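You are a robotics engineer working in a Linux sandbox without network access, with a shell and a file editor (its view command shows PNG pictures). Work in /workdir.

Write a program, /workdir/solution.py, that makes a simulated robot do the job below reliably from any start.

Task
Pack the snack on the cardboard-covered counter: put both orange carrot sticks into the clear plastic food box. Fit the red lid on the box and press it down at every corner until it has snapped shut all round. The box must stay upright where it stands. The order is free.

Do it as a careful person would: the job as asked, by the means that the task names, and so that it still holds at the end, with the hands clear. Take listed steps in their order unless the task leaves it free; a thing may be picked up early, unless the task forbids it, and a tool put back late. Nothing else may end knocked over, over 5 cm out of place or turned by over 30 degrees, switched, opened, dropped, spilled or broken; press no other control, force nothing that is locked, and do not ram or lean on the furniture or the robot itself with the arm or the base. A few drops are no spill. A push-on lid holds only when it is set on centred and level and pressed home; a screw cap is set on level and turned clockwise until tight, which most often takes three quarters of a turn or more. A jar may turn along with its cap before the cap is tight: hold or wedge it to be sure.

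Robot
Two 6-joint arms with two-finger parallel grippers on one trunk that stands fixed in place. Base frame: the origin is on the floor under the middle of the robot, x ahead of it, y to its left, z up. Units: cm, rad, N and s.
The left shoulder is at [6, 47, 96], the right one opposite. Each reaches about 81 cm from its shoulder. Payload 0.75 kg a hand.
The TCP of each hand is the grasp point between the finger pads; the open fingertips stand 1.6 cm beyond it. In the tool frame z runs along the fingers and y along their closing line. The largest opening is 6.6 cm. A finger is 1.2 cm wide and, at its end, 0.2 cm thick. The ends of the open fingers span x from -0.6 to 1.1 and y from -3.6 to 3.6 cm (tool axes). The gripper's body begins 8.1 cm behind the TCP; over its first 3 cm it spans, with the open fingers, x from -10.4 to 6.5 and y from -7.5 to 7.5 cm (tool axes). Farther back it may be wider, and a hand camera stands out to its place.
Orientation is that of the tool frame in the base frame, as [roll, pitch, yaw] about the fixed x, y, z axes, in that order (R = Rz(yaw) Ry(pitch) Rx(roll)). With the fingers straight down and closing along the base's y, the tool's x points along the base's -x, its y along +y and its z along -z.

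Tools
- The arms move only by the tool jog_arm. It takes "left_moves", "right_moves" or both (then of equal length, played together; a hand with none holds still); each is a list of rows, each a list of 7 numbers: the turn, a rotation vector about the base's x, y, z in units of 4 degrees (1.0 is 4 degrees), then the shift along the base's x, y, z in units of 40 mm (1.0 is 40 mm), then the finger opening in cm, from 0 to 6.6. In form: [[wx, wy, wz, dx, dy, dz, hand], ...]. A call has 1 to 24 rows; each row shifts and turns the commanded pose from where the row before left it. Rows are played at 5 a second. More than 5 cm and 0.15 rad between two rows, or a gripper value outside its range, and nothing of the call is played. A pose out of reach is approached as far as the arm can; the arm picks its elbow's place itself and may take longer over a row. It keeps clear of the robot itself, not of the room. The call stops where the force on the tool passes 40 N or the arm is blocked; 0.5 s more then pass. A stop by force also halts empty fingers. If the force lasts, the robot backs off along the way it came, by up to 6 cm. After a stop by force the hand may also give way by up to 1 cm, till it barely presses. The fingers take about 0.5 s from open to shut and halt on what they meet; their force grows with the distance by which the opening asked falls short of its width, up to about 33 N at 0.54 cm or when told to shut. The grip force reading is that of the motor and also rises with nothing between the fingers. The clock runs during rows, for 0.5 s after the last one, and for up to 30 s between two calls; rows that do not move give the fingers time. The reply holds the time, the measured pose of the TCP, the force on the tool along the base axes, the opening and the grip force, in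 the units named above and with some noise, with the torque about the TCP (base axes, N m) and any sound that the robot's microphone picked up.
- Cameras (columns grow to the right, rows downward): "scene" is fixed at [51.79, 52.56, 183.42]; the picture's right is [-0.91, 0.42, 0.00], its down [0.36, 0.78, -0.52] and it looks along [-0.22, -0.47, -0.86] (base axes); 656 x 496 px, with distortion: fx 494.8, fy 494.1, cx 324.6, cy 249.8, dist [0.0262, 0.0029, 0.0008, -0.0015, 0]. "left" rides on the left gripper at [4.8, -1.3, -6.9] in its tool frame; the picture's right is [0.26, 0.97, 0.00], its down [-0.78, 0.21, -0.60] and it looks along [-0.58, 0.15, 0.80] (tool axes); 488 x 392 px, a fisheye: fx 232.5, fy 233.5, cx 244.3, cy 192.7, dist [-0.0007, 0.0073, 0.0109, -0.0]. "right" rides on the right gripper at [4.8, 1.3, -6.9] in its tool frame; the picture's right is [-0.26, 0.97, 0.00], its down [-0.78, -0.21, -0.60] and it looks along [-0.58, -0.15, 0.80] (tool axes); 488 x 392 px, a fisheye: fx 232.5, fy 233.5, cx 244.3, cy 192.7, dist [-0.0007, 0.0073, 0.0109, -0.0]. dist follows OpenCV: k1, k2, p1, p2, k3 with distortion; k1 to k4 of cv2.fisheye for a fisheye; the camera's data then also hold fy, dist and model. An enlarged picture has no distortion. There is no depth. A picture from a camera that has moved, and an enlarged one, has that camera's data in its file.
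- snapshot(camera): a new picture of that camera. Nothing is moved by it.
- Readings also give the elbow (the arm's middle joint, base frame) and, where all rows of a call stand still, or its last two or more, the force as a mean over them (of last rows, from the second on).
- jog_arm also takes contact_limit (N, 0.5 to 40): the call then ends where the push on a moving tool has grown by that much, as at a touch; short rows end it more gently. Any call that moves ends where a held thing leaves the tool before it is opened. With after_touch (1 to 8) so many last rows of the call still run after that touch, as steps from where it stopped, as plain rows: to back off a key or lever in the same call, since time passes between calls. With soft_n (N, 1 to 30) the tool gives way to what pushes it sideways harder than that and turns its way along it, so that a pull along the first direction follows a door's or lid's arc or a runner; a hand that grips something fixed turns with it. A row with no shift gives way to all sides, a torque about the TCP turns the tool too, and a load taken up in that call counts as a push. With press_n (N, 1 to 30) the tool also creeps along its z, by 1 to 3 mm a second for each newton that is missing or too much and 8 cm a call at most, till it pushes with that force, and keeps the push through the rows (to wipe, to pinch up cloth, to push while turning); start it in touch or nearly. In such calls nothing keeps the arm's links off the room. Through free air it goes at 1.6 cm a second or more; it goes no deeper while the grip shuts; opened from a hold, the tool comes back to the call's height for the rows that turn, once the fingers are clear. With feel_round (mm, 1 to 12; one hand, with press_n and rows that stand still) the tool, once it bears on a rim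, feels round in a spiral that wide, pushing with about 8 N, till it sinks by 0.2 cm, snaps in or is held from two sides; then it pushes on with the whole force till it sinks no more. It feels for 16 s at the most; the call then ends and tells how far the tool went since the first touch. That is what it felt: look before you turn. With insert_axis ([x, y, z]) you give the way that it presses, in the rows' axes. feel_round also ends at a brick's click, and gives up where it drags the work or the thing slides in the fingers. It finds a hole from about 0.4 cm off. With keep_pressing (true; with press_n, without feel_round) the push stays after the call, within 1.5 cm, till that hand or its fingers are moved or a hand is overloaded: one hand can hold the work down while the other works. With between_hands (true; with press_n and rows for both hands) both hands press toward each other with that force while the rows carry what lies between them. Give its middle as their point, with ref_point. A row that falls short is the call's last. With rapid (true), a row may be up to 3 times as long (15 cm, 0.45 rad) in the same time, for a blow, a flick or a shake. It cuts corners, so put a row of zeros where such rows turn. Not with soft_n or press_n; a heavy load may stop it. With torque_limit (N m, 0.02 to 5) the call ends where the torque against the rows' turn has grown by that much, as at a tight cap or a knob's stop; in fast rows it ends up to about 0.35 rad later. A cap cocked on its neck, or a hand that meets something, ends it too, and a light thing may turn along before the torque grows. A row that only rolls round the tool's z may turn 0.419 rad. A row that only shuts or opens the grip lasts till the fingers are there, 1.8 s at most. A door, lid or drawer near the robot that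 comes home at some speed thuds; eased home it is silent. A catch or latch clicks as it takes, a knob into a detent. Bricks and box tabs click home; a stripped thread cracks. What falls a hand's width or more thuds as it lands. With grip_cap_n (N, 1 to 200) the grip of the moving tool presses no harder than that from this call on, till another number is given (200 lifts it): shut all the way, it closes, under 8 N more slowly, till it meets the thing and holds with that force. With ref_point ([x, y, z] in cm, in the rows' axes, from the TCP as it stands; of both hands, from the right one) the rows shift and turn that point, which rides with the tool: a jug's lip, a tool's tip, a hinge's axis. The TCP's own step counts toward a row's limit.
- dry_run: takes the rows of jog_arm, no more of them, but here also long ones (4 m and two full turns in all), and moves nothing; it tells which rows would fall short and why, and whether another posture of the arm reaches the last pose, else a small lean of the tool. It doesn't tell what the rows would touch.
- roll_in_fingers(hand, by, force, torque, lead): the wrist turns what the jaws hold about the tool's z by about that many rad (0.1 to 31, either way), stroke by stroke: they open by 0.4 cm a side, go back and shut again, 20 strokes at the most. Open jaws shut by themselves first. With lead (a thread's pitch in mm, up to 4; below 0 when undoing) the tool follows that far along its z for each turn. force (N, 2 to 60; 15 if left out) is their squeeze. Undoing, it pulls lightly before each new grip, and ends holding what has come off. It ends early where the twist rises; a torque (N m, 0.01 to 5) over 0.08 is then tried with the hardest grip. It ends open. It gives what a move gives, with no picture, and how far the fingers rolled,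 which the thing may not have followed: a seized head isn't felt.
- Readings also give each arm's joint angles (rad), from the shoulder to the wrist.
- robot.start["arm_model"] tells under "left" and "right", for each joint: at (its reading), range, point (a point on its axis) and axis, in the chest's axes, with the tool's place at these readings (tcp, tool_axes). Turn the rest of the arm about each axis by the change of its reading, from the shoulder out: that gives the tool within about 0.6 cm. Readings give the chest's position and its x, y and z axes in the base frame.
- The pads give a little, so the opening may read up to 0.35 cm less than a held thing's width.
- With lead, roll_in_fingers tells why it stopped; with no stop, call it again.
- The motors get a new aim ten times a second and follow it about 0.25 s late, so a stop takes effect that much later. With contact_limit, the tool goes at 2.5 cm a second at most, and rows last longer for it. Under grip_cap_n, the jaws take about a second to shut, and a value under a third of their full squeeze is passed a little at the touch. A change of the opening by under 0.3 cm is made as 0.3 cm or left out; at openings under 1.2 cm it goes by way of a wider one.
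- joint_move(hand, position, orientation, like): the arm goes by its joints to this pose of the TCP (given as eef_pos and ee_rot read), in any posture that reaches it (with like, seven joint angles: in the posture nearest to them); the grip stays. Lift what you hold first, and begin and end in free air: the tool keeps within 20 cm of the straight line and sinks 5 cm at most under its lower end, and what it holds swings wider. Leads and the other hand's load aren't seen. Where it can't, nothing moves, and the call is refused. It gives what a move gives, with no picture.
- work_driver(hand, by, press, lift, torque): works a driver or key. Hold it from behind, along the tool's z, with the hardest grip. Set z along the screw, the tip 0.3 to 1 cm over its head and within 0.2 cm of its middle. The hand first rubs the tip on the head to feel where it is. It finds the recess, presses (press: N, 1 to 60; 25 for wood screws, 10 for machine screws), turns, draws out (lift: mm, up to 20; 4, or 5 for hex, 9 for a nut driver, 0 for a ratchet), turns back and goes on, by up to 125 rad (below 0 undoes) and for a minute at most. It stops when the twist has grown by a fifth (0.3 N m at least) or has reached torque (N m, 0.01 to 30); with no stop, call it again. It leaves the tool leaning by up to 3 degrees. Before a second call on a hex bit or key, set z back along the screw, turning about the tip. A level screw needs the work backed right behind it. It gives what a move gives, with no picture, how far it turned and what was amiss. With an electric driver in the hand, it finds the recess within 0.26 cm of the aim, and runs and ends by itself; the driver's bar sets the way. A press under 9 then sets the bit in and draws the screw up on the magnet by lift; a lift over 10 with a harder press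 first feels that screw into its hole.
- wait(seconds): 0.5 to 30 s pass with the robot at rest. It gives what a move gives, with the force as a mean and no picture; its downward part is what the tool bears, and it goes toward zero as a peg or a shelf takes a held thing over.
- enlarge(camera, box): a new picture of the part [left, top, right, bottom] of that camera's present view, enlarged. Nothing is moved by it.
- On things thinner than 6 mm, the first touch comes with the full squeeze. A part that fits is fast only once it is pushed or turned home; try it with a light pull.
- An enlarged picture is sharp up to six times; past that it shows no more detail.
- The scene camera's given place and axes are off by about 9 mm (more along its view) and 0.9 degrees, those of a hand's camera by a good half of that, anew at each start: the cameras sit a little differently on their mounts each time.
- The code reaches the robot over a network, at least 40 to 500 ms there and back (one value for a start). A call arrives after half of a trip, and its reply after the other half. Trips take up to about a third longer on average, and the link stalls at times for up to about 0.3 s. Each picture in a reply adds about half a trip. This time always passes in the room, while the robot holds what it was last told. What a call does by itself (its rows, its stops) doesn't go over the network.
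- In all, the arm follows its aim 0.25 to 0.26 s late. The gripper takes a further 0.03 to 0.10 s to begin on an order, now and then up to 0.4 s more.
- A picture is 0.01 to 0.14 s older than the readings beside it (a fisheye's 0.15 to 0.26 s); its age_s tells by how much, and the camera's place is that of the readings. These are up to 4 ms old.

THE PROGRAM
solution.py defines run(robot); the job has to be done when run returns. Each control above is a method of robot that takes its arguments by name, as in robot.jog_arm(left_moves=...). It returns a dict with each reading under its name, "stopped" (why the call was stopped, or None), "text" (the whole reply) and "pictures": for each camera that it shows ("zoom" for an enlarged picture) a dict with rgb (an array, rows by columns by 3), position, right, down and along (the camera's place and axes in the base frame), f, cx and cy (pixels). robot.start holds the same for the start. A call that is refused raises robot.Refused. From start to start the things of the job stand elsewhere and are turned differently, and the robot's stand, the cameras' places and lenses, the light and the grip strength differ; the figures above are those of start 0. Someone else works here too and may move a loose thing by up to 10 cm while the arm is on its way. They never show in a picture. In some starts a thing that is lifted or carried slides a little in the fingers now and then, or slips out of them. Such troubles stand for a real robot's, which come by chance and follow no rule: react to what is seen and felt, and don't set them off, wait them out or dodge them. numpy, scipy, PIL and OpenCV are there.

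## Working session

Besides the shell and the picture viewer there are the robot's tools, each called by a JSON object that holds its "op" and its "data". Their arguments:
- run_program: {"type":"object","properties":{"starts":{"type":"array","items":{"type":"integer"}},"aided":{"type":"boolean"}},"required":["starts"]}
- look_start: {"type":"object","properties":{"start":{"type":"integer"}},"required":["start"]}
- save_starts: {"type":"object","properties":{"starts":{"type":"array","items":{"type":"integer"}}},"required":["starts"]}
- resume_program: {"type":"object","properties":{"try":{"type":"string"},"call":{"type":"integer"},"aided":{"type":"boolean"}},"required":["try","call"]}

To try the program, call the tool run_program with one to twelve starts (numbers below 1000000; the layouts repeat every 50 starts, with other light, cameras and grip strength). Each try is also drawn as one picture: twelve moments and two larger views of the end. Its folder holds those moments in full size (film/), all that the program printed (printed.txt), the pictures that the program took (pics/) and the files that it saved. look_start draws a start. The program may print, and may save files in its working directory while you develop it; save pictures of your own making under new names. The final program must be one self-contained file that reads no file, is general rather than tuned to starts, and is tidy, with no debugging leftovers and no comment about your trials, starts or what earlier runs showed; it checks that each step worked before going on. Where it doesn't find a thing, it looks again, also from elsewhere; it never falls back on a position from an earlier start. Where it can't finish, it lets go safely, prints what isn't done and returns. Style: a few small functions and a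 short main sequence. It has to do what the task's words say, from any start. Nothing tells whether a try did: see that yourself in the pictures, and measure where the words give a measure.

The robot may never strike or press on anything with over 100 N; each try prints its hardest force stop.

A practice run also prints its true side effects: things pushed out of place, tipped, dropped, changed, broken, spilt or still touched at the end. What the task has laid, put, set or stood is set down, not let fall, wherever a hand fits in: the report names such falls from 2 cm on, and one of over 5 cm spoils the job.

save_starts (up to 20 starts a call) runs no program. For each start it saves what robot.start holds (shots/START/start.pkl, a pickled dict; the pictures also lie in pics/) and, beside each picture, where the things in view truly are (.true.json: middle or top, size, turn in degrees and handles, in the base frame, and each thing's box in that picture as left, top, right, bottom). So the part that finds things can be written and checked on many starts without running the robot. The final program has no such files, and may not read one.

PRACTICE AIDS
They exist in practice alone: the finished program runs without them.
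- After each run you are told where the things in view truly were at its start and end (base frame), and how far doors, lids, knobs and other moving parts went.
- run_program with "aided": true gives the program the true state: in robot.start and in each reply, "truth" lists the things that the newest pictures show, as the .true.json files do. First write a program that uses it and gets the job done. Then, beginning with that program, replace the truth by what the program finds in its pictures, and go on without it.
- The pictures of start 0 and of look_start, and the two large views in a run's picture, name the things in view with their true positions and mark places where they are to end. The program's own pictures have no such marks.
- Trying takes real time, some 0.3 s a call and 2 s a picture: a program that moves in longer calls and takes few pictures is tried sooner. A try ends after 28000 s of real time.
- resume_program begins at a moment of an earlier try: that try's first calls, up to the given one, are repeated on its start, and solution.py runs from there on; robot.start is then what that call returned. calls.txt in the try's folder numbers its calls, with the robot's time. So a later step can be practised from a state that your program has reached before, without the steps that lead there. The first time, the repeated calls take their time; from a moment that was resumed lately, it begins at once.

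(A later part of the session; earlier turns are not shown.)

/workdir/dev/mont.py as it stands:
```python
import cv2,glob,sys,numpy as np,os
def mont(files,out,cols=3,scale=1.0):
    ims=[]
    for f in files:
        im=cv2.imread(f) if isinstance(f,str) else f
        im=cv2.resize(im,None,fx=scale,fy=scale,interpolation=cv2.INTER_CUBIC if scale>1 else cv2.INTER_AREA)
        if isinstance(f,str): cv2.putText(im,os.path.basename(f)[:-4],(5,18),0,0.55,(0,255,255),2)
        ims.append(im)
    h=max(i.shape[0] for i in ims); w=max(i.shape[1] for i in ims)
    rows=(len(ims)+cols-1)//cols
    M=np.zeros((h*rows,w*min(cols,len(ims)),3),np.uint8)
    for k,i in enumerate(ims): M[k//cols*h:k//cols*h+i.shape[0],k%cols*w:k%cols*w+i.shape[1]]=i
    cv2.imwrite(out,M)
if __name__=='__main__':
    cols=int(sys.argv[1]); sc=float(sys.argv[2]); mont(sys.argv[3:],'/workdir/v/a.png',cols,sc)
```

```bash
cd /workdir; cat > dev/lib1.py <<'E'
import numpy as np, cv2, pickle, re
from scipy.spatial.transform import Rotation as Rot
np.set_printoptions(precision=2,suppress=True,linewidth=200)
DOWN=np.diag([-1.,1,-1]); UP=np.array([0,0,1.])
def rz(d): return Rot.from_euler('z',d,degrees=True).as_matrix()
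def ry(d): return Rot.from_euler('y',d,degrees=True).as_matrix()
def rx(d): return Rot.from_euler('x',d,degrees=True).as_matrix()
def rv(R): return Rot.from_matrix(R).as_rotvec()
def rm(w): return cv2.Rodrigues(np.asarray(w,float))[0]
LOG=[]
def thing(r,n): return [x for x in r['truth'] if x['name']==n]
J6=[0,1,3,4,5,6]
class Kin:
    def __init__(s,start,side):
        m=start['arm_model'][side]; c=np.array([0,0,start['chest position'][2]])
        s.q0=np.array(m['at'])[J6]; s.lim=np.array(m['range'])[J6]
        s.pt=np.array(m['point'])[J6]+c; s.ax=np.array(m['axis'])[J6]; s.ax/=np.linalg.norm(s.ax,axis=1)[:,None]
        s.p0=np.array(m['tcp'])+c; s.R0=Rot.from_matrix(np.array(m['tool_axes']).T).as_matrix()
    def fk(s,q):
        R=np.eye(3); t=np.zeros(3); pts=[]; axs=[]
        for a,p,d in zip(s.ax,s.pt,q-s.q0):
            pts.append(R@p+t); axs.append(R@a)
            Q=rm(a*d); t=R@(p-Q@p)+t; R=R@Q
        p=R@s.p0+t; axs=np.array(axs)
        return p,R@s.R0,np.vstack([np.cross(axs,p-np.array(pts)).T,axs.T])
    def ik(s,p,R,q):
        q=np.array(q,float); W=np.array([1,1,1,20,20,20.])
        for i in range(40):
            a,B,J=s.fk(q); e=np.r_[p-a,rv(R@B.T)]*W
            if np.abs(e).max()<1e-3: return q
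            J=J*W[:,None]; d=np.linalg.solve(J.T@J+0.05*np.eye(6),J.T@e); q+=d*min(1,0.3/np.abs(d).max())
        return None
    def path(s,q,p,R,margin=0.08):
        a,B,_=s.fk(q); w=rv(R@B.T); n=int(max(1,np.linalg.norm(p-a)/6,np.linalg.norm(w)/0.25))+1
        for t in np.linspace(0,1,n+1)[1:]:
            q=s.ik(a+t*(p-a),rm(w*t)@B,q)
            if q is None or (q<s.lim[:,0]+margin).any() or (q>s.lim[:,1]-margin).any() or q[2]<0.35: return None
        return q
class Arm:
    def __init__(s,robot,side):
        s.robot=robot; s.side=side; s.K=Kin(robot.start,side); s.read(robot.start); s.grip=s.opening; s.cp,s.cR=s.p.copy(),s.R.copy()
    def read(s,r):
        s.r=r
        s.p=np.array(r[s.side+'_eef_pos']); s.R=Rot.from_euler('xyz',r[s.side+'_ee_rot']).as_matrix()
        s.opening=r[s.side+'_opening']; s.f=np.array(r[s.side+'_force']); s.q=np.array(r[s.side+'_joint angles'])[J6]
    def send(s,p,R,grip=None,step=3.,still=0,**k):
        if grip is not None: s.grip=grip
        d=p-s.cp; w=rv(R@s.cR.T)
        n=int(max(1,np.ceil(np.linalg.norm(d)/step),np.ceil(np.linalg.norm(w)/(0.04*step))))
        rows=[[*(np.degrees(w)/4/n),*(d/4/n),s.grip]]*n+[[0]*6+[s.grip]]*still
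        for i in range(0,len(rows),24):
            r=s.robot.jog_arm(**{s.side+'_moves':[list(map(float,x)) for x in rows[i:i+24]]},**k); s.read(r)
            if r['stopped']: break
        s.cp,s.cR=(s.p.copy(),s.R.copy()) if r['stopped'] else (np.array(p,float),R.copy())
        LOG.append((s.side,s.cp,s.cR,{k:v for k,v in r.items() if k!='pictures'}))
        extra=[l for l in r['text'].split('\n') if not re.match(r'(t:|left|right|chest)',l)]
        if extra: print('   >>',r['t'],extra)
        return r
    def by(s,d=(0,0,0),**k): return s.send(s.cp+np.array(d),s.cR,**k)
    def go(s,p,R,n=2,**k):
        s.send(p,R,**k)
        for i in range(n-1): s.fix(p,R)
    def fix(s,p,R,**k): return s.send(s.cp+p-s.p,R@s.R.T@s.cR,still=1,**k)
    def err(s,p,R): return np.r_[s.p-p,np.degrees(rv(s.R@R.T))]
def tr(r,n):
    t=thing(r,n); return (t[0]['centre'],t[0]['yaw'],t[0]['tilt'],t[0]['foot_top_z']) if t else None
E
cat > dev/e6.py <<'E'
def zoom(robot,c,half=13):
    p=robot.start['pictures']['scene']; d=np.array(c)-p['position']; z=d@p['along']
    u=p['cx']+p['f']*d@p['right']/z; v=p['cy']+p['f']*d@p['down']/z; h=half*p['f']/z
    return robot.enlarge(camera='scene',box=[int(max(0,u-h)),int(max(0,v-h*.75)),int(min(655,u+h)),int(min(495,v+h*.75))])
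def run(robot):
    try: main(robot)
    finally: pickle.dump(LOG,open('log.pkl','wb'))
def main(robot):
    A=Arm(robot,'right'); L=Arm(robot,'left')
    L.send(np.array([30,35,116.]),DOWN)
    lid=thing(robot.start,'lid')[0]; box=thing(robot.start,'food box')[0]
    al,be,off={-88:(55,0,0),151:(62,0,0),45:(58,18,3)}[int(box['yaw'])]
    bc=np.array(box['centre']); S=np.array([6,-47,96.])
    rad=np.degrees(np.arctan2(bc[1]+47,bc[0]-6))
    az=rad+(box['yaw']+90-rad+90)%180-90
    sg=1 if az<rad else -1
    G=rx(sg*be)@np.eye(3); G=ry(-al)@G@rz(90)@DOWN
    a=np.radians(al); y=np.array([np.cos(a),0,np.sin(a)]); z=np.array([np.sin(a),0,-np.cos(a)])
    tip=np.array([-3.7,-sg*off,0])+0.6*z-1.0*y
    g=tip-1.57*G[:,2]
    c=np.array([*lid['centre'][:2],94.2]); Y=rz(lid['yaw']+90)
    p,R=c+Y@g,Y@G; zz=R[:,2]
    A.send(p-zz*3+6*UP,R,grip=3.2)
    A.go(p-zz*2,R); A.send(A.cp+zz*2,A.cR,step=0.7); A.fix(p,R); A.fix(p,R)
    print('at',A.err(p,R),A.f,tr(A.r,'lid'))
    r=A.by(grip=0,still=4); print('shut',A.err(p,R),A.opening,tr(r,'lid'))
    r=A.by([0,0,12],step=1.5); print('up',A.err(p,R),A.opening,tr(r,'lid'))
    r=robot.snapshot(camera='right'); print(tr(r,'lid'))
    Y2=rz(az); c2=np.array([*bc[:2],104.])
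    A.go(c2+Y2@g,Y2@G,step=2.5)
    r=zoom(robot,bc+[0,0,5]); print('over',A.opening,tr(r,'lid'),tr(r,'food box'))
    for h in (102.,101.2,100.,99.3,98.6):
        for it in range(2 if h>100 else 1):
            t=thing(A.r,'lid')[0]; lc=np.array(t['centre']); b=thing(A.r,'food box')[0]
            dyaw=(b['yaw']-t['yaw']+90)%180-90
            rise=lc[2]-(A.p+A.R@G.T@(np.array([-4.2,-sg*off,-0.85])-g))[2]
            tilt=t['tilt']*np.sign(rise) if h>101.5 else 0
            Q=rz(dyaw if h>100 else 0)@Y2@ry(tilt)@Y2.T
            goal=np.array([*b['centre'][:2],h-0.85])
            p,R=goal+Q@(A.p-lc),Q@A.R
            A.fix(p,R,step=0.7); print(h,'rise %.2f'%rise,A.err(p,R),A.f,A.opening,tr(A.r,'lid'),tr(A.r,'food box'))
        if h in(101.2,98.6): zoom(robot,bc+[0,0,3]); robot.snapshot(camera='right')
    A.by(grip=3.2,still=3); print('open',tr(A.r,'lid'),tr(A.r,'food box'))
    A.by(-A.R[:,2]*4,step=1); A.by([0,0,4]); r=zoom(robot,bc+[0,0,3]); print('back',tr(r,'lid'),tr(r,'food box'))
    R=rz(rad)@ry(-35)@DOWN
    for u,v in ((-1,-1),(1,1),(-1,1),(1,-1)):
        t=thing(A.r,'lid')[0]
        tip=np.array([*t['centre'][:2],101])+rz(t['yaw'])@np.array([u*6.3,v*2.8,0]); p=tip-1.57*R[:,2]
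        A.go(p,R,grip=0)
        A.by([0,0,-2.0],step=1)
        for i in range(7):
            r=A.by([0,0,-0.5],still=2); print(u,v,'tip z %.2f'%(A.p+1.57*A.R[:,2])[2],A.f,tr(r,'lid'),tr(r,'food box'))
            if A.f[2]>28 or r['stopped']: break
        A.by([0,0,4]); print('lifted',tr(A.r,'lid'))
    A.by([0,-10,4]); zoom(robot,bc+[0,0,3])
E
cat dev/lib1.py dev/e6.py > solution.py
```

```text
(no output)
```

{"op": "run_program", "data": {"starts": [10,4,22], "aided": true}}

```text
start 10: the program ran to its end; ended at 102 s after 74 calls; force stops 0; side effects: food box was pushed out of place; picture: runs/009_start10/film.png
truly, at the start (base frame, cm): carrot stick middle [50.4, 14.7, 92.0], turned -33.0 degrees; food box middle [40.8, -3.8, 94.5], turned -88.0 degrees; carrot stick middle [32.7, 19.2, 92.0], turned -138.0 degrees; lid middle [36.0, -27.0, 93.3], turned -90.0 degrees; battery pack middle [56.9, 1.0, 94.1], turned -90.0 degrees; outer right hinge screw middle [59.7, 13.6, 94.6], slid to 0.0 (shut 0.0, open 1.2); inner right hinge screw middle [59.7, 18.4, 94.6], slid to 0.0 (shut 0.0, open 1.2); right door hinge middle [61.8, 16.0, 93.8], slid to -0.0 (shut 0.0, open 0.8)
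truly, at the end (base frame, cm): carrot stick middle [50.4, 14.7, 92.0], turned -33.0 degrees; food box middle [43.6, -13.0, 94.5], turned -85.0 degrees; carrot stick middle [32.7, 19.2, 92.0], turned -138.0 degrees; lid middle [43.6, -13.0, 97.4], turned -85.0 degrees; quartz offcut middle [67.0, -35.0, 92.5], turned -93.0 degrees; battery pack middle [56.9, 1.0, 94.1], turned -90.0 degrees; driver bit middle [72.5, -9.1, 94.1], turned to -0.0 degrees (shut 0.0, open 360.0); cordless driver trigger middle [68.1, -1.8, 94.1], slid to -0.0 (shut 0.0, open 0.8); left door hinge middle [61.8, 42.0, 93.8], slid to -0.0 (shut 0.0, open 0.8); inner right hinge screw middle [59.7, 18.4, 94.6], slid to 0.0 (shut 0.0, open 1.2); cordless driver middle [67.1, -0.8, 94.1], turned -90.0 degrees; quartz offcut middle [67.0, -59.0, 92.5], turned -87.0 degrees; outer right hinge screw middle [59.7, 13.6, 94.6], slid to 0.0 (shut 0.0, open 1.2); right door hinge middle [61.8, 16.0, 93.8], slid to -0.0 (shut 0.0, open 0.8); suction lifter pump middle [84.5, -35.9, 95.6], slid to -0.0 (shut 0.0, open 1.2)
truly, parts that move: outer right hinge screw slides from 0 (shut) to 12 (open) mm: 0 at the start, 0 to 0 on the way, 0 at the end; inner right hinge screw slides from 0 (shut) to 12 (open) mm: 0 at the start, 0 to 0 on the way, 0 at the end; right door hinge slides from 0 (shut) to 8 (open) mm: -0 at the start, -0 to -0 on the way, -0 at the end; left door hinge slides from 0 (shut) to 8 (open) mm: -0 at the start, -0 to -0 on the way, -0 at the end; cordless driver trigger slides from 0 (shut) to 8 (open) mm: -0 at the start, -0 to -0 on the way, -0 at the end; driver bit turns from 0 (shut) to 360 (open) degrees: -0 at the start, -0 to -0 on the way, -0 at the end; suction lifter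 pump slides from 0 (shut) to 12 (open) mm: -0 at the start, -0 to -0 on the way, -0 at the end
.2, 97.6], -85.0, 0, [96.7, 98.4]) ([44.5, -10.2, 94.5], -86.0, 0, [91.5, 97.6])
1 1 tip z 98.47 [4.7 4.5 7.1] ([44.5, -10.2, 97.6], -85.0, 0, [96.7, 98.4]) ([44.5, -10.2, 94.5], -86.0, 0, [91.5, 97.6])
1 1 tip z 98.42 [ 5.3  5.  10.4] ([44.6, -10.1, 97.5], -86.0, 0, [96.7, 98.4]) ([44.6, -10.1, 94.5], -86.0, 0, [91.5, 97.6])
1 1 tip z 98.37 [ 8.   6.6 13.6] ([44.7, -10.0, 97.5], -86.0, 1, [96.6, 98.4]) ([44.6, -10.0, 94.5], -86.0, 0, [91.5, 97.6])
   >> 69.1 ['heard: snap']
1 1 tip z 98.32 [ 5.   4.4 15.4] ([44.7, -9.9, 97.4], -86.0, 0, [96.6, 98.3]) ([44.7, -9.9, 94.5], -86.0, 0, [91.5, 97.6])
lifted ([44.4, -10.2, 97.4], -85.0, 0, [96.6, 98.3])
-1 1 tip z 98.97 [1.9 2.1 5.7] ([44.4, -10.2, 97.4], -85.0, 0, [96.6, 98.3]) ([44.4, -10.2, 94.5], -85.0, 0, [91.5, 97.6])
-1 1 tip z 98.44 [2.3 1.1 6.8] ([44.4, -10.2, 97.4], -85.0, 0, [96.6, 98.3]) ([44.4, -10.2, 94.5], -85.0, 0, [91.5, 97.6])
-1 1 tip z 98.36 [3.9 2.7 8.7] ([44.5, -10.1, 97.6], -86.0, 1, [96.5, 98.6]) ([44.5, -10.1, 94.7], -86.0, 1, [91.4, 97.9])
-1 1 tip z 98.30 [ 6.1  6.7 12.7] ([44.6, -9.9, 97.7], -86.0, 3, [96.4, 99.0]) ([44.5, -10.1, 94.8], -86.0, 3, [91.4, 98.2])
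-1 1 tip z 98.29 [ 8.6  9.  15.2] ([44.7, -9.8, 97.9], -86.0, 4, [96.3, 99.4]) ([44.6, -10.0, 95.0], -86.0, 4, [91.3, 98.7])
-1 1 tip z 98.29 [ 9.9 11.3 17.9] ([44.7, -9.8, 97.9], -86.0, 5, [96.3, 99.5]) ([44.6, -10.0, 95.0], -86.0, 4, [91.3, 98.7])
-1 1 tip z 98.28 [10.5  9.9 20.6] ([44.8, -9.7, 98.0], -86.0, 5, [96.2, 99.7]) ([44.6, -9.9, 95.1], -86.0, 5, [91.2, 98.9])
lifted ([44.5, -10.1, 97.4], -85.0, 0, [96.6, 98.3])
1 -1 tip z 99.25 [6.3 3.7 4.7] ([43.5, -13.1, 97.4], -84.0, 0, [96.6, 98.3]) ([43.5, -13.1, 94.5], -84.0, 0, [91.5, 97.6])
1 -1 tip z 99.02 [4.7 2.8 5.7] ([43.5, -13.1, 97.4], -84.0, 0, [96.6, 98.3]) ([43.5, -13.1, 94.5], -84.0, 0, [91.5, 97.6])
1 -1 tip z 98.71 [2.6 1.5 6.4] ([43.5, -13.1, 97.4], -84.0, 0, [96.6, 98.3]) ([43.5, -13.1, 94.5], -84.0, 0, [91.5, 97.6])
1 -1 tip z 98.39 [1.7 0.2 6.3] ([43.5, -13.1, 97.4], -84.0, 0, [96.6, 98.3]) ([43.5, -13.1, 94.5], -84.0, 0, [91.5, 97.6])
1 -1 tip z 98.34 [ 1.2 -0.2  9.6] ([43.6, -13.0, 97.4], -84.0, 0, [96.6, 98.3]) ([43.6, -13.0, 94.5], -84.0, 0, [91.5, 97.6])
1 -1 tip z 98.34 [-0.4 -1.2 13.7] ([43.7, -12.9, 97.4], -84.0, 0, [96.6, 98.3]) ([43.7, -12.9, 94.5], -84.0, 0, [91.5, 97.6])
1 -1 tip z 98.33 [ 2.6  0.  17.5] ([43.8, -12.8, 97.4], -84.0, 0, [96.6, 98.3]) ([43.8, -12.8, 94.5], -84.0, 0, [91.5, 97.6])
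lifted ([43.6, -13.0, 97.4], -85.0, 0, [96.6, 98.3])

start 4: the program ran to its end; ended at 156 s after 84 calls; force stops 3, the hardest at 54 N; side effects: none; picture: runs/009_start4/film.png
truly, at the start (base frame, cm): carrot stick middle [53.6, 32.0, 92.0], turned 76.0 degrees; food box middle [41.0, 0.3, 94.5], turned 151.0 degrees; carrot stick middle [34.8, 20.3, 92.0], turned -178.0 degrees; countertop sample middle [43.0, -63.5, 94.5], turned -90.0 degrees; countertop sample middle [43.0, -63.6, 92.5], turned -92.0 degrees; lid middle [36.0, -22.0, 93.3], turned -90.0 degrees; outer right hinge screw middle [59.7, 18.6, 94.6], slid to 0.0 (shut 0.0, open 1.2); inner right hinge screw middle [59.7, 23.4, 94.6], slid to 0.0 (shut 0.0, open 1.2); battery pack middle [56.9, 6.0, 94.1], turned -90.0 degrees; countertop sample middle [43.1, -76.1, 94.5], turned -90.0 degrees; right door hinge middle [61.8, 21.0, 93.8], slid to -0.0 (shut 0.0, open 0.8); countertop sample middle [43.1, -76.2, 92.5], turned -87.0 degrees; quartz offcut middle [67.0, -54.0, 92.5], turned -87.0 degrees
truly, at the end (base frame, cm): carrot stick middle [53.6, 32.0, 92.0], turned 76.0 degrees; food box middle [41.0, 0.3, 94.5], turned 151.0 degrees; carrot stick middle [34.8, 20.3, 92.0], turned -178.0 degrees; lid middle [36.0, -22.0, 93.3], turned -90.0 degrees; countertop sample middle [43.0, -63.5, 94.5], turned -90.0 degrees; countertop sample middle [43.0, -63.6, 92.5], turned -92.0 degrees; quartz offcut middle [67.0, -30.0, 92.5], turned -93.0 degrees; inner right hinge screw middle [59.7, 23.4, 94.6], slid to 0.0 (shut 0.0, open 1.2); quartz offcut middle [67.0, -54.0, 92.5], turned -87.0 degrees; outer right hinge screw middle [59.7, 18.6, 94.6],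 slid to 0.0 (shut 0.0, open 1.2); left door hinge middle [61.8, 47.0, 93.8], slid to -0.0 (shut 0.0, open 0.8); right door hinge middle [61.8, 21.0, 93.8], slid to -0.0 (shut 0.0, open 0.8)
truly, parts that move: outer right hinge screw slides from 0 (shut) to 12 (open) mm: 0 at the start, 0 to 0 on the way, 0 at the end; inner right hinge screw slides from 0 (shut) to 12 (open) mm: 0 at the start, 0 to 0 on the way, 0 at the end; right door hinge slides from 0 (shut) to 8 (open) mm: -0 at the start, -0 to -0 on the way, -0 at the end; left door hinge slides from 0 (shut) to 8 (open) mm: -0 at the start, -0 to -0 on the way, -0 at the end; cordless driver trigger slides from 0 (shut) to 8 (open) mm: -0 at the start, -0 to -0 on the way, -0 at the end; driver bit turns from 0 (shut) to 360 (open) degrees: -0 at the start, -0 to -0 on the way, -0 at the end
 3, the hardest at 54 N']
-1 1 tip z 98.21 [1.5 0.4 8.1] ([36.0, -22.0, 93.3], -90.0, 0, [92.5, 94.2]) ([41.0, 0.3, 94.5], 151.0, 0, [91.5, 97.6])
   >> 124.3 ['stops so far: 3, the hardest at 54 N']
-1 1 tip z 97.57 [2.6 1.  7.4] ([36.0, -22.0, 93.3], -90.0, 0, [92.5, 94.2]) ([41.0, 0.3, 94.5], 151.0, 0, [91.5, 97.6])
   >> 125.7 ['stops so far: 3, the hardest at 54 N']
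-1 1 tip z 97.19 [2.6 1.5 8. ] ([36.0, -22.0, 93.3], -90.0, 0, [92.5, 94.2]) ([41.0, 0.3, 94.5], 151.0, 0, [91.5, 97.6])
   >> 127.2 ['stops so far: 3, the hardest at 54 N']
-1 1 tip z 96.66 [1.7 2.3 7.8] ([36.0, -22.0, 93.3], -90.0, 0, [92.5, 94.2]) ([41.0, 0.3, 94.5], 151.0, 0, [91.5, 97.6])
   >> 128.7 ['stops so far: 3, the hardest at 54 N']
-1 1 tip z 96.29 [2.  1.1 7.5] ([36.0, -22.0, 93.3], -90.0, 0, [92.5, 94.2]) ([41.0, 0.3, 94.5], 151.0, 0, [91.5, 97.6])
   >> 130.1 ['stops so far: 3, the hardest at 54 N']
lifted ([36.0, -22.0, 93.3], -90.0, 0, [92.5, 94.2])
   >> 134.9 ['stops so far: 3, the hardest at 54 N']
   >> 140.0 ['stops so far: 3, the hardest at 54 N']
   >> 141.3 ['stops so far: 3, the hardest at 54 N']
   >> 142.9 ['stops so far: 3, the hardest at 54 N']
1 -1 tip z 99.02 [ 0.8 -1.4  8. ] ([36.0, -22.0, 93.3], -90.0, 0, [92.5, 94.2]) ([41.0, 0.3, 94.5], 151.0, 0, [91.5, 97.6])
   >> 144.4 ['stops so far: 3, the hardest at 54 N']
1 -1 tip z 98.47 [ 1.6 -1.   9.4] ([36.0, -22.0, 93.3], -90.0, 0, [92.5, 94.2]) ([41.0, 0.3, 94.5], 151.0, 0, [91.5, 97.6])
   >> 145.9 ['stops so far: 3, the hardest at 54 N']
1 -1 tip z 97.96 [ 0.9 -1.2  7.9] ([36.0, -22.0, 93.3], -90.0, 0, [92.5, 94.2]) ([41.0, 0.3, 94.5], 151.0, 0, [91.5, 97.6])
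   >> 147.5 ['stops so far: 3, the hardest at 54 N']
1 -1 tip z 97.46 [ 1.6 -1.5  8.7] ([36.0, -22.0, 93.3], -90.0, 0, [92.5, 94.2]) ([41.0, 0.3, 94.5], 151.0, 0, [91.5, 97.6])
   >> 149.0 ['stops so far: 3, the hardest at 54 N']
1 -1 tip z 96.95 [-0.9  1.8  8.5] ([36.0, -22.0, 93.3], -90.0, 0, [92.5, 94.2]) ([41.0, 0.3, 94.5], 151.0, 0, [91.5, 97.6])
   >> 150.4 ['stops so far: 3, the hardest at 54 N']
1 -1 tip z 96.50 [1.  0.1 8.2] ([36.0, -22.0, 93.3], -90.0, 0, [92.5, 94.2]) ([41.0, 0.3, 94.5], 151.0, 0, [91.5, 97.6])
   >> 151.9 ['stops so far: 3, the hardest at 54 N']
1 -1 tip z 95.92 [0.6 0.7 8.4] ([36.0, -22.0, 93.3], -90.0, 0, [92.5, 94.2]) ([41.0, 0.3, 94.5], 151.0, 0, [91.5, 97.6])
   >> 153.2 ['stops so far: 3, the hardest at 54 N']
lifted ([36.0, -22.0, 93.3], -90.0, 0, [92.5, 94.2])
   >> 154.9 ['stops so far: 3, the hardest at 54 N']

start 22: the program crashed; ended at 0 s after 1 calls; force stops 0; side effects: none; picture: runs/009_start22/film.png
truly, at the start (base frame, cm): carrot stick middle [54.7, 32.1, 92.0], turned 29.0 degrees; food box middle [43.9, -2.2, 94.5], turned 45.0 degrees; carrot stick middle [51.0, 10.6, 92.0], turned -20.0 degrees; lid middle [41.0, -22.0, 93.3], turned -90.0 degrees; battery pack middle [61.9, 6.0, 94.1], turned -90.0 degrees; outer right hinge screw middle [64.7, 18.6, 94.6], slid to 0.0 (shut 0.0, open 1.2); inner right hinge screw middle [64.7, 23.4, 94.6], slid to 0.0 (shut 0.0, open 1.2); right door hinge middle [66.8, 21.0, 93.8], slid to -0.0 (shut 0.0, open 0.8)
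truly, at the end (base frame, cm): carrot stick middle [54.7, 32.1, 92.0], turned 29.0 degrees; food box middle [43.9, -2.2, 94.5], turned 45.0 degrees; carrot stick middle [51.0, 10.6, 92.0], turned -20.0 degrees; lid middle [41.0, -22.0, 93.3], turned -90.0 degrees; battery pack middle [61.9, 6.0, 94.1], turned -90.0 degrees; outer right hinge screw middle [64.7, 18.6, 94.6], slid to 0.0 (shut 0.0, open 1.2); inner right hinge screw middle [64.7, 23.4, 94.6], slid to 0.0 (shut 0.0, open 1.2); right door hinge middle [66.8, 21.0, 93.8], slid to -0.0 (shut 0.0, open 0.8)
truly, parts that move: outer right hinge screw slides from 0 (shut) to 12 (open) mm: 0 at the start, 0 to 0 on the way, 0 at the end; inner right hinge screw slides from 0 (shut) to 12 (open) mm: 0 at the start, 0 to 0 on the way, 0 at the end; right door hinge slides from 0 (shut) to 8 (open) mm: -0 at the start, -0 to -0 on the way, -0 at the end
Traceback (most recent call last):
  File "solution.py", line 72, in run
    try: main(robot)
         ~~~~^^^^^^^
  File "solution.py", line 76, in main
    L.send(np.array([30,35,116.]),DOWN)
    ~~~~~~^^^^^^^^^^^^^^^^^^^^^^^^^^^^^
  File "solution.py", line 52, in send
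    r=s.robot.jog_arm(**{s.side+'_moves':[list(map(float,x)) for x in rows[i:i+24]]},**k); s.read(r)
Refused: 6.61 is not a number from 0 to 6.6
```

```bash
cd /workdir; ls runs
```

```text
003_start10
004_start10
005_start10
006_start10
007_start10
008_start10
009_start10
009_start22
009_start4
```

```bash
cd /workdir; head -42 runs/009_start10/printed.txt | cut -c1-190; echo; grep -v "stops so far" runs/009_start4/printed.txt | head -12 | cut -c1-260;  grep -m3 "stopped" runs/009_start4/printed.txt | cut -c1-400; ls -la --time-style=full-iso runs/009*/printed.txt | cut -c30-
```

```text
at [ 0.05 -0.07  0.03 -0.11  0.02  0.1 ] [-10.3  -7.4   8.6] ([36.0, -27.0, 93.3], -90.0, 0, [92.5, 94.2])
shut [ 0.11 -0.07 -0.07  0.    0.13 -0.07] 1.94 ([35.8, -27.0, 93.6], -90.0, 6, [92.2, 95.0])
up [ 0.13  0.01 10.73 -1.37  1.23 -0.31] 1.94 ([35.9, -26.9, 104.5], -90.0, 6, [103.0, 106.1])
([35.9, -26.9, 104.5], -90.0, 6, [103.0, 106.0])
over 1.9 ([40.6, -3.6, 103.8], -87.0, 12, [102.0, 105.6]) ([40.8, -3.8, 94.5], -88.0, 0, [91.5, 97.6])
102.0 rise 0.70 [-0.28  0.26  0.22  0.21 -0.25  0.06] [ -5.7 -16.7  -4.5] 1.9 ([40.6, -3.6, 101.4], -88.0, 0, [100.5, 102.3]) ([40.8, -3.8, 94.5], -88.0, 0, [91.5, 97.6])
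102.0 rise -0.12 [-0.04  0.09  0.11 -0.    0.06  0.  ] [0.1 4.2 4.8] 1.9 ([40.8, -3.6, 101.2], -88.0, 0, [100.3, 102.1]) ([40.8, -3.8, 94.5], -88.0, 0, [91.5, 97.6])
101.2 rise -0.18 [-0.01  0.04  0.02 -0.    0.11  0.  ] [1.2 4.7 3.6] 1.9 ([40.7, -3.8, 100.4], -88.0, 0, [99.5, 101.2]) ([40.8, -3.8, 94.5], -88.0, 0, [91.5, 97.6])
101.2 rise -0.15 [-0.04 -0.03  0.    0.    0.    0.  ] [-0.5  1.   5.2] 1.9 ([40.8, -3.8, 100.3], -88.0, 0, [99.4, 101.2]) ([40.8, -3.8, 94.5], -88.0, 0, [91.5, 97.6])
100.0 rise -0.20 [ 0.01 -0.04  0.21  0.29 -0.17 -0.  ] [-0.7  1.5  6.3] 1.9 ([40.8, -3.9, 99.4], -88.0, 1, [98.5, 100.3]) ([40.8, -3.8, 94.5], -88.0, 0, [91.5, 97.6])
99.3 rise -0.16 [ 0.01 -0.03  0.05 -0.    0.06 -0.06] [-0.3  2.3  4.7] 1.9 ([40.8, -3.8, 98.5], -88.0, 1, [97.6, 99.4]) ([40.8, -3.8, 94.5], -88.0, 0, [91.5, 97.6])
98.6 rise -0.16 [ 0.01  0.   -0.01 -0.    0.06  0.06] [-0.5  2.5  5.4] 1.9 ([40.8, -3.8, 97.7], -88.0, 1, [96.8, 98.6]) ([40.8, -3.8, 94.5], -88.0, 0, [91.5, 97.6])
open ([40.8, -3.8, 97.6], -88.0, 0, [96.7, 98.4]) ([40.8, -3.8, 94.5], -88.0, 0, [91.5, 97.6])
back ([40.8, -3.8, 97.6], -88.0, 0, [96.7, 98.4]) ([40.8, -3.8, 94.5], -88.0, 0, [91.5, 97.6])
-1 -1 tip z 98.76 [1.1 2.1 6.8] ([40.9, -3.8, 97.8], -88.0, 3, [96.4, 99.2]) ([40.8, -3.8, 94.5], -88.0, 0, [91.5, 97.6])
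-1 -1 tip z 98.67 [ 2.9  6.2 13. ] ([40.9, -3.7, 98.0], -89.0, 5, [96.3, 99.6]) ([40.9, -3.8, 94.6], -89.0, 1, [91.5, 97.7])
-1 -1 tip z 98.65 [ 6.2 10.  16.7] ([40.9, -3.6, 98.0], -89.0, 5, [96.3, 99.8]) ([40.9, -3.7, 94.6], -89.0, 1, [91.4, 97.8])
-1 -1 tip z 98.66 [ 4.7  8.8 17.2] ([40.9, -3.5, 98.1], -90.0, 6, [96.2, 99.9]) ([40.9, -3.7, 94.7], -89.0, 1, [91.4, 97.9])
-1 -1 tip z 98.63 [ 4.7  9.4 19. ] ([40.8, -3.4, 98.1], -90.0, 7, [96.2, 100.1]) ([40.9, -3.6, 94.7], -89.0, 2, [91.4, 98.1])
-1 -1 tip z 98.60 [ 2.1  7.7 20.4] ([40.7, -3.3, 98.3], -90.0, 8, [96.1, 100.4]) ([40.9, -3.5, 94.9], -89.0, 3, [91.3, 98.4])
-1 -1 tip z 98.51 [ 2.5 11.4 23.7] ([40.4, -3.0, 98.6], -91.0, 12, [95.8, 101.4]) ([40.7, -3.4, 95.3], -90.0, 7, [91.1, 99.4])
lifted ([41.0, -3.7, 97.6], -87.0, 0, [96.7, 98.4])
1 1 tip z 99.13 [7.5 6.1 1.1] ([44.5, -10.2, 97.6], -85.0, 0, [96.7, 98.4]) ([44.5, -10.2, 94.5], -86.0, 0, [91.5, 97.6])
1 1 tip z 99.08 [6.7 4.6 4.4] ([44.5, -10.2, 97.6], -85.0, 0, [96.7, 98.4]) ([44.5, -10.2, 94.5], -86.0, 0, [91.5, 97.6])
1 1 tip z 98.70 [4.9 4.6 4.4] ([44.5, -10.2, 97.6], -85.0, 0, [96.7, 98.4]) ([44.5, -10.2, 94.5], -86.0, 0, [91.5, 97.6])
1 1 tip z 98.47 [4.7 4.5 7.1] ([44.5, -10.2, 97.6], -85.0, 0, [96.7, 98.4]) ([44.5, -10.2, 94.5], -86.0, 0, [91.5, 97.6])
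1 1 tip z 98.42 [ 5.3  5.  10.4] ([44.6, -10.1, 97.5], -86.0, 0, [96.7, 98.4]) ([44.6, -10.1, 94.5], -86.0, 0, [91.5, 97.6])
1 1 tip z 98.37 [ 8.   6.6 13.6] ([44.7, -10.0, 97.5], -86.0, 1, [96.6, 98.4]) ([44.6, -10.0, 94.5], -86.0, 0, [91.5, 97.6])
   >> 69.1 ['heard: snap']
1 1 tip z 98.32 [ 5.   4.4 15.4] ([44.7, -9.9, 97.4], -86.0, 0, [96.6, 98.3]) ([44.7, -9.9, 94.5], -86.0, 0, [91.5, 97.6])
lifted ([44.4, -10.2, 97.4], -85.0, 0, [96.6, 98.3])
-1 1 tip z 98.97 [1.9 2.1 5.7] ([44.4, -10.2, 97.4], -85.0, 0, [96.6, 98.3]) ([44.4, -10.2, 94.5], -85.0, 0, [91.5, 97.6])
-1 1 tip z 98.44 [2.3 1.1 6.8] ([44.4, -10.2, 97.4], -85.0, 0, [96.6, 98.3]) ([44.4, -10.2, 94.5], -85.0, 0, [91.5, 97.6])
-1 1 tip z 98.36 [3.9 2.7 8.7] ([44.5, -10.1, 97.6], -86.0, 1, [96.5, 98.6]) ([44.5, -10.1, 94.7], -86.0, 1, [91.4, 97.9])
-1 1 tip z 98.30 [ 6.1  6.7 12.7] ([44.6, -9.9, 97.7], -86.0, 3, [96.4, 99.0]) ([44.5, -10.1, 94.8], -86.0, 3, [91.4, 98.2])
-1 1 tip z 98.29 [ 8.6  9.  15.2] ([44.7, -9.8, 97.9], -86.0, 4, [96.3, 99.4]) ([44.6, -10.0, 95.0], -86.0, 4, [91.3, 98.7])
-1 1 tip z 98.29 [ 9.9 11.3 17.9] ([44.7, -9.8, 97.9], -86.0, 5, [96.3, 99.5]) ([44.6, -10.0, 95.0], -86.0, 4, [91.3, 98.7])
-1 1 tip z 98.28 [10.5  9.9 20.6] ([44.8, -9.7, 98.0], -86.0, 5, [96.2, 99.7]) ([44.6, -9.9, 95.1], -86.0, 5, [91.2, 98.9])
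lifted ([44.5, -10.1, 97.4], -85.0, 0, [96.6, 98.3])
1 -1 tip z 99.25 [6.3 3.7 4.7] ([43.5, -13.1, 97.4], -84.0, 0, [96.6, 98.3]) ([43.5, -13.1, 94.5], -84.0, 0, [91.5, 97.6])
1 -1 tip z 99.02 [4.7 2.8 5.7] ([43.5, -13.1, 97.4], -84.0, 0, [96.6, 98.3]) ([43.5, -13.1, 94.5], -84.0, 0, [91.5, 97.6])
1 -1 tip z 98.71 [2.6 1.5 6.4] ([43.5, -13.1, 97.4], -84.0, 0, [96.6, 98.3]) ([43.5, -13.1, 94.5], -84.0, 0, [91.5, 97.6])

at [-1.24 -0.14  0.45 -0.4   0.48  0.9 ] [-3.5 -1.5  1.5] ([36.0, -22.0, 93.3], -90.0, 0, [92.5, 94.2])
shut [-1.21 -0.14  0.42 -0.29  0.6   0.79] 0.0 ([36.0, -22.0, 93.3], -90.0, 0, [92.5, 94.2])
up [-1.16  0.19 11.43 -1.33  0.76  1.07] 0.0 ([36.0, -22.0, 93.3], -90.0, 0, [92.5, 94.2])
([36.0, -22.0, 93.3], -90.0, 0, [92.5, 94.2])
over 0.0 ([36.0, -22.0, 93.3], -90.0, 0, [92.5, 94.2]) ([41.0, 0.3, 94.5], 151.0, 0, [91.5, 97.6])
102.0 rise -9.72 [ 0.43 -0.12  0.06 -0.05  1.52 -0.5 ] [-14.9 -17.9  -8.1] 0.0 ([36.0, -22.0, 93.3], -90.0, 0, [92.5, 94.2]) ([41.0, 0.3, 94.5], 151.0, 0, [91.5, 97.6])
102.0 rise -17.63 [  8.44  -0.06  -3.75   0.03   0.55 -28.82] [ -7.9 -13.   -4.7] 0.0 ([36.0, -22.0, 93.3], -90.0, 0, [92.5, 94.2]) ([41.0, 0.3, 94.5], 151.0, 0, [91.5, 97.6])
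101.2 rise -21.74 [ 12.15   7.07  -6.75   0.29  -0.14 -57.16] [ -7.6 -11.1  -2.4] 0.0 ([36.0, -22.0, 93.3], -90.0, 0, [92.5, 94.2]) ([41.0, 0.3, 94.5], 151.0, 0, [91.5, 97.6])
101.2 rise -22.04 [ 11.56   8.27  -8.63  -1.56   0.02 -58.42] [ 9.  16.7  3.2] 0.0 ([36.0, -22.0, 93.3], -90.0, 0, [92.5, 94.2]) ([41.0, 0.3, 94.5], 151.0, 0, [91.5, 97.6])
100.0 rise -20.46 [ -5.36 -22.65  -4.22   1.5   -0.73   0.05] [ -6.4 -10.6  -2.9] 0.0 ([36.0, -22.0, 93.3], -90.0, 0, [92.5, 94.2]) ([41.0, 0.3, 94.5], 151.0, 0, [91.5, 97.6])
99.3 rise -22.09 [ -5.02 -22.3   -5.11   0.1   -0.06   0.  ] [-4.6 -7.9 -1.5] 0.0 ([36.0, -22.0, 93.3], -90.0, 0, [92.5, 94.2]) ([41.0, 0.3, 94.5], 151.0, 0, [91.5, 97.6])
98.6 rise -22.13 [ -5.11 -22.22  -4.48  -0.11  -0.07   0.06] [-4.1 -7.4 -0.6] 0.0 ([36.0, -22.0, 93.3], -90.0, 0, [92.5, 94.2]) ([41.0, 0.3, 94.5], 151.0, 0, [91.5, 97.6])
   >> 10.8 ['stops so far: 1, the hardest at 54 N', 'stopped in row 3 (right hand): the force on the tool passed its limit at 54 N (the readings are from after the stop); the commanded pose is now the measured one']
   >> 12.2 ['stops so far: 2, the hardest at 54 N', 'stopped in row 2 (right hand): the force on the tool passed its limit at 50 N (the readings are from after the stop); the commanded pose is now the measured one']
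   >> 13.6 ['stops so far: 3, the hardest at 54 N', 'stopped in row 2 (right hand): the force on the tool passed its limit at 46 N (the readings are from after the stop); the commanded pose is now the measured one']
 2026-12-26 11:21:14.996483413 +0000 runs/009_start10/printed.txt
 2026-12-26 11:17:25.676493711 +0000 runs/009_start22/printed.txt
 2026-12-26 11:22:21.252480437 +0000 runs/009_start4/printed.txt
```

```bash
cd /workdir; ls runs/009_start10/pics/*.png | xargs -n1 basename | tr '\n' ' '; python3 dev/mont.py 3 0.9 $(ls runs/009_start10/pics/*.png | grep -v 000_ | sed -n '2,7p')
```

```text
000_left.png 000_right.png 000_scene.png 013_right.png 016_zoom.png 022_zoom.png 023_right.png 028_zoom.png 029_right.png 034_zoom.png 091_zoom.png 
```

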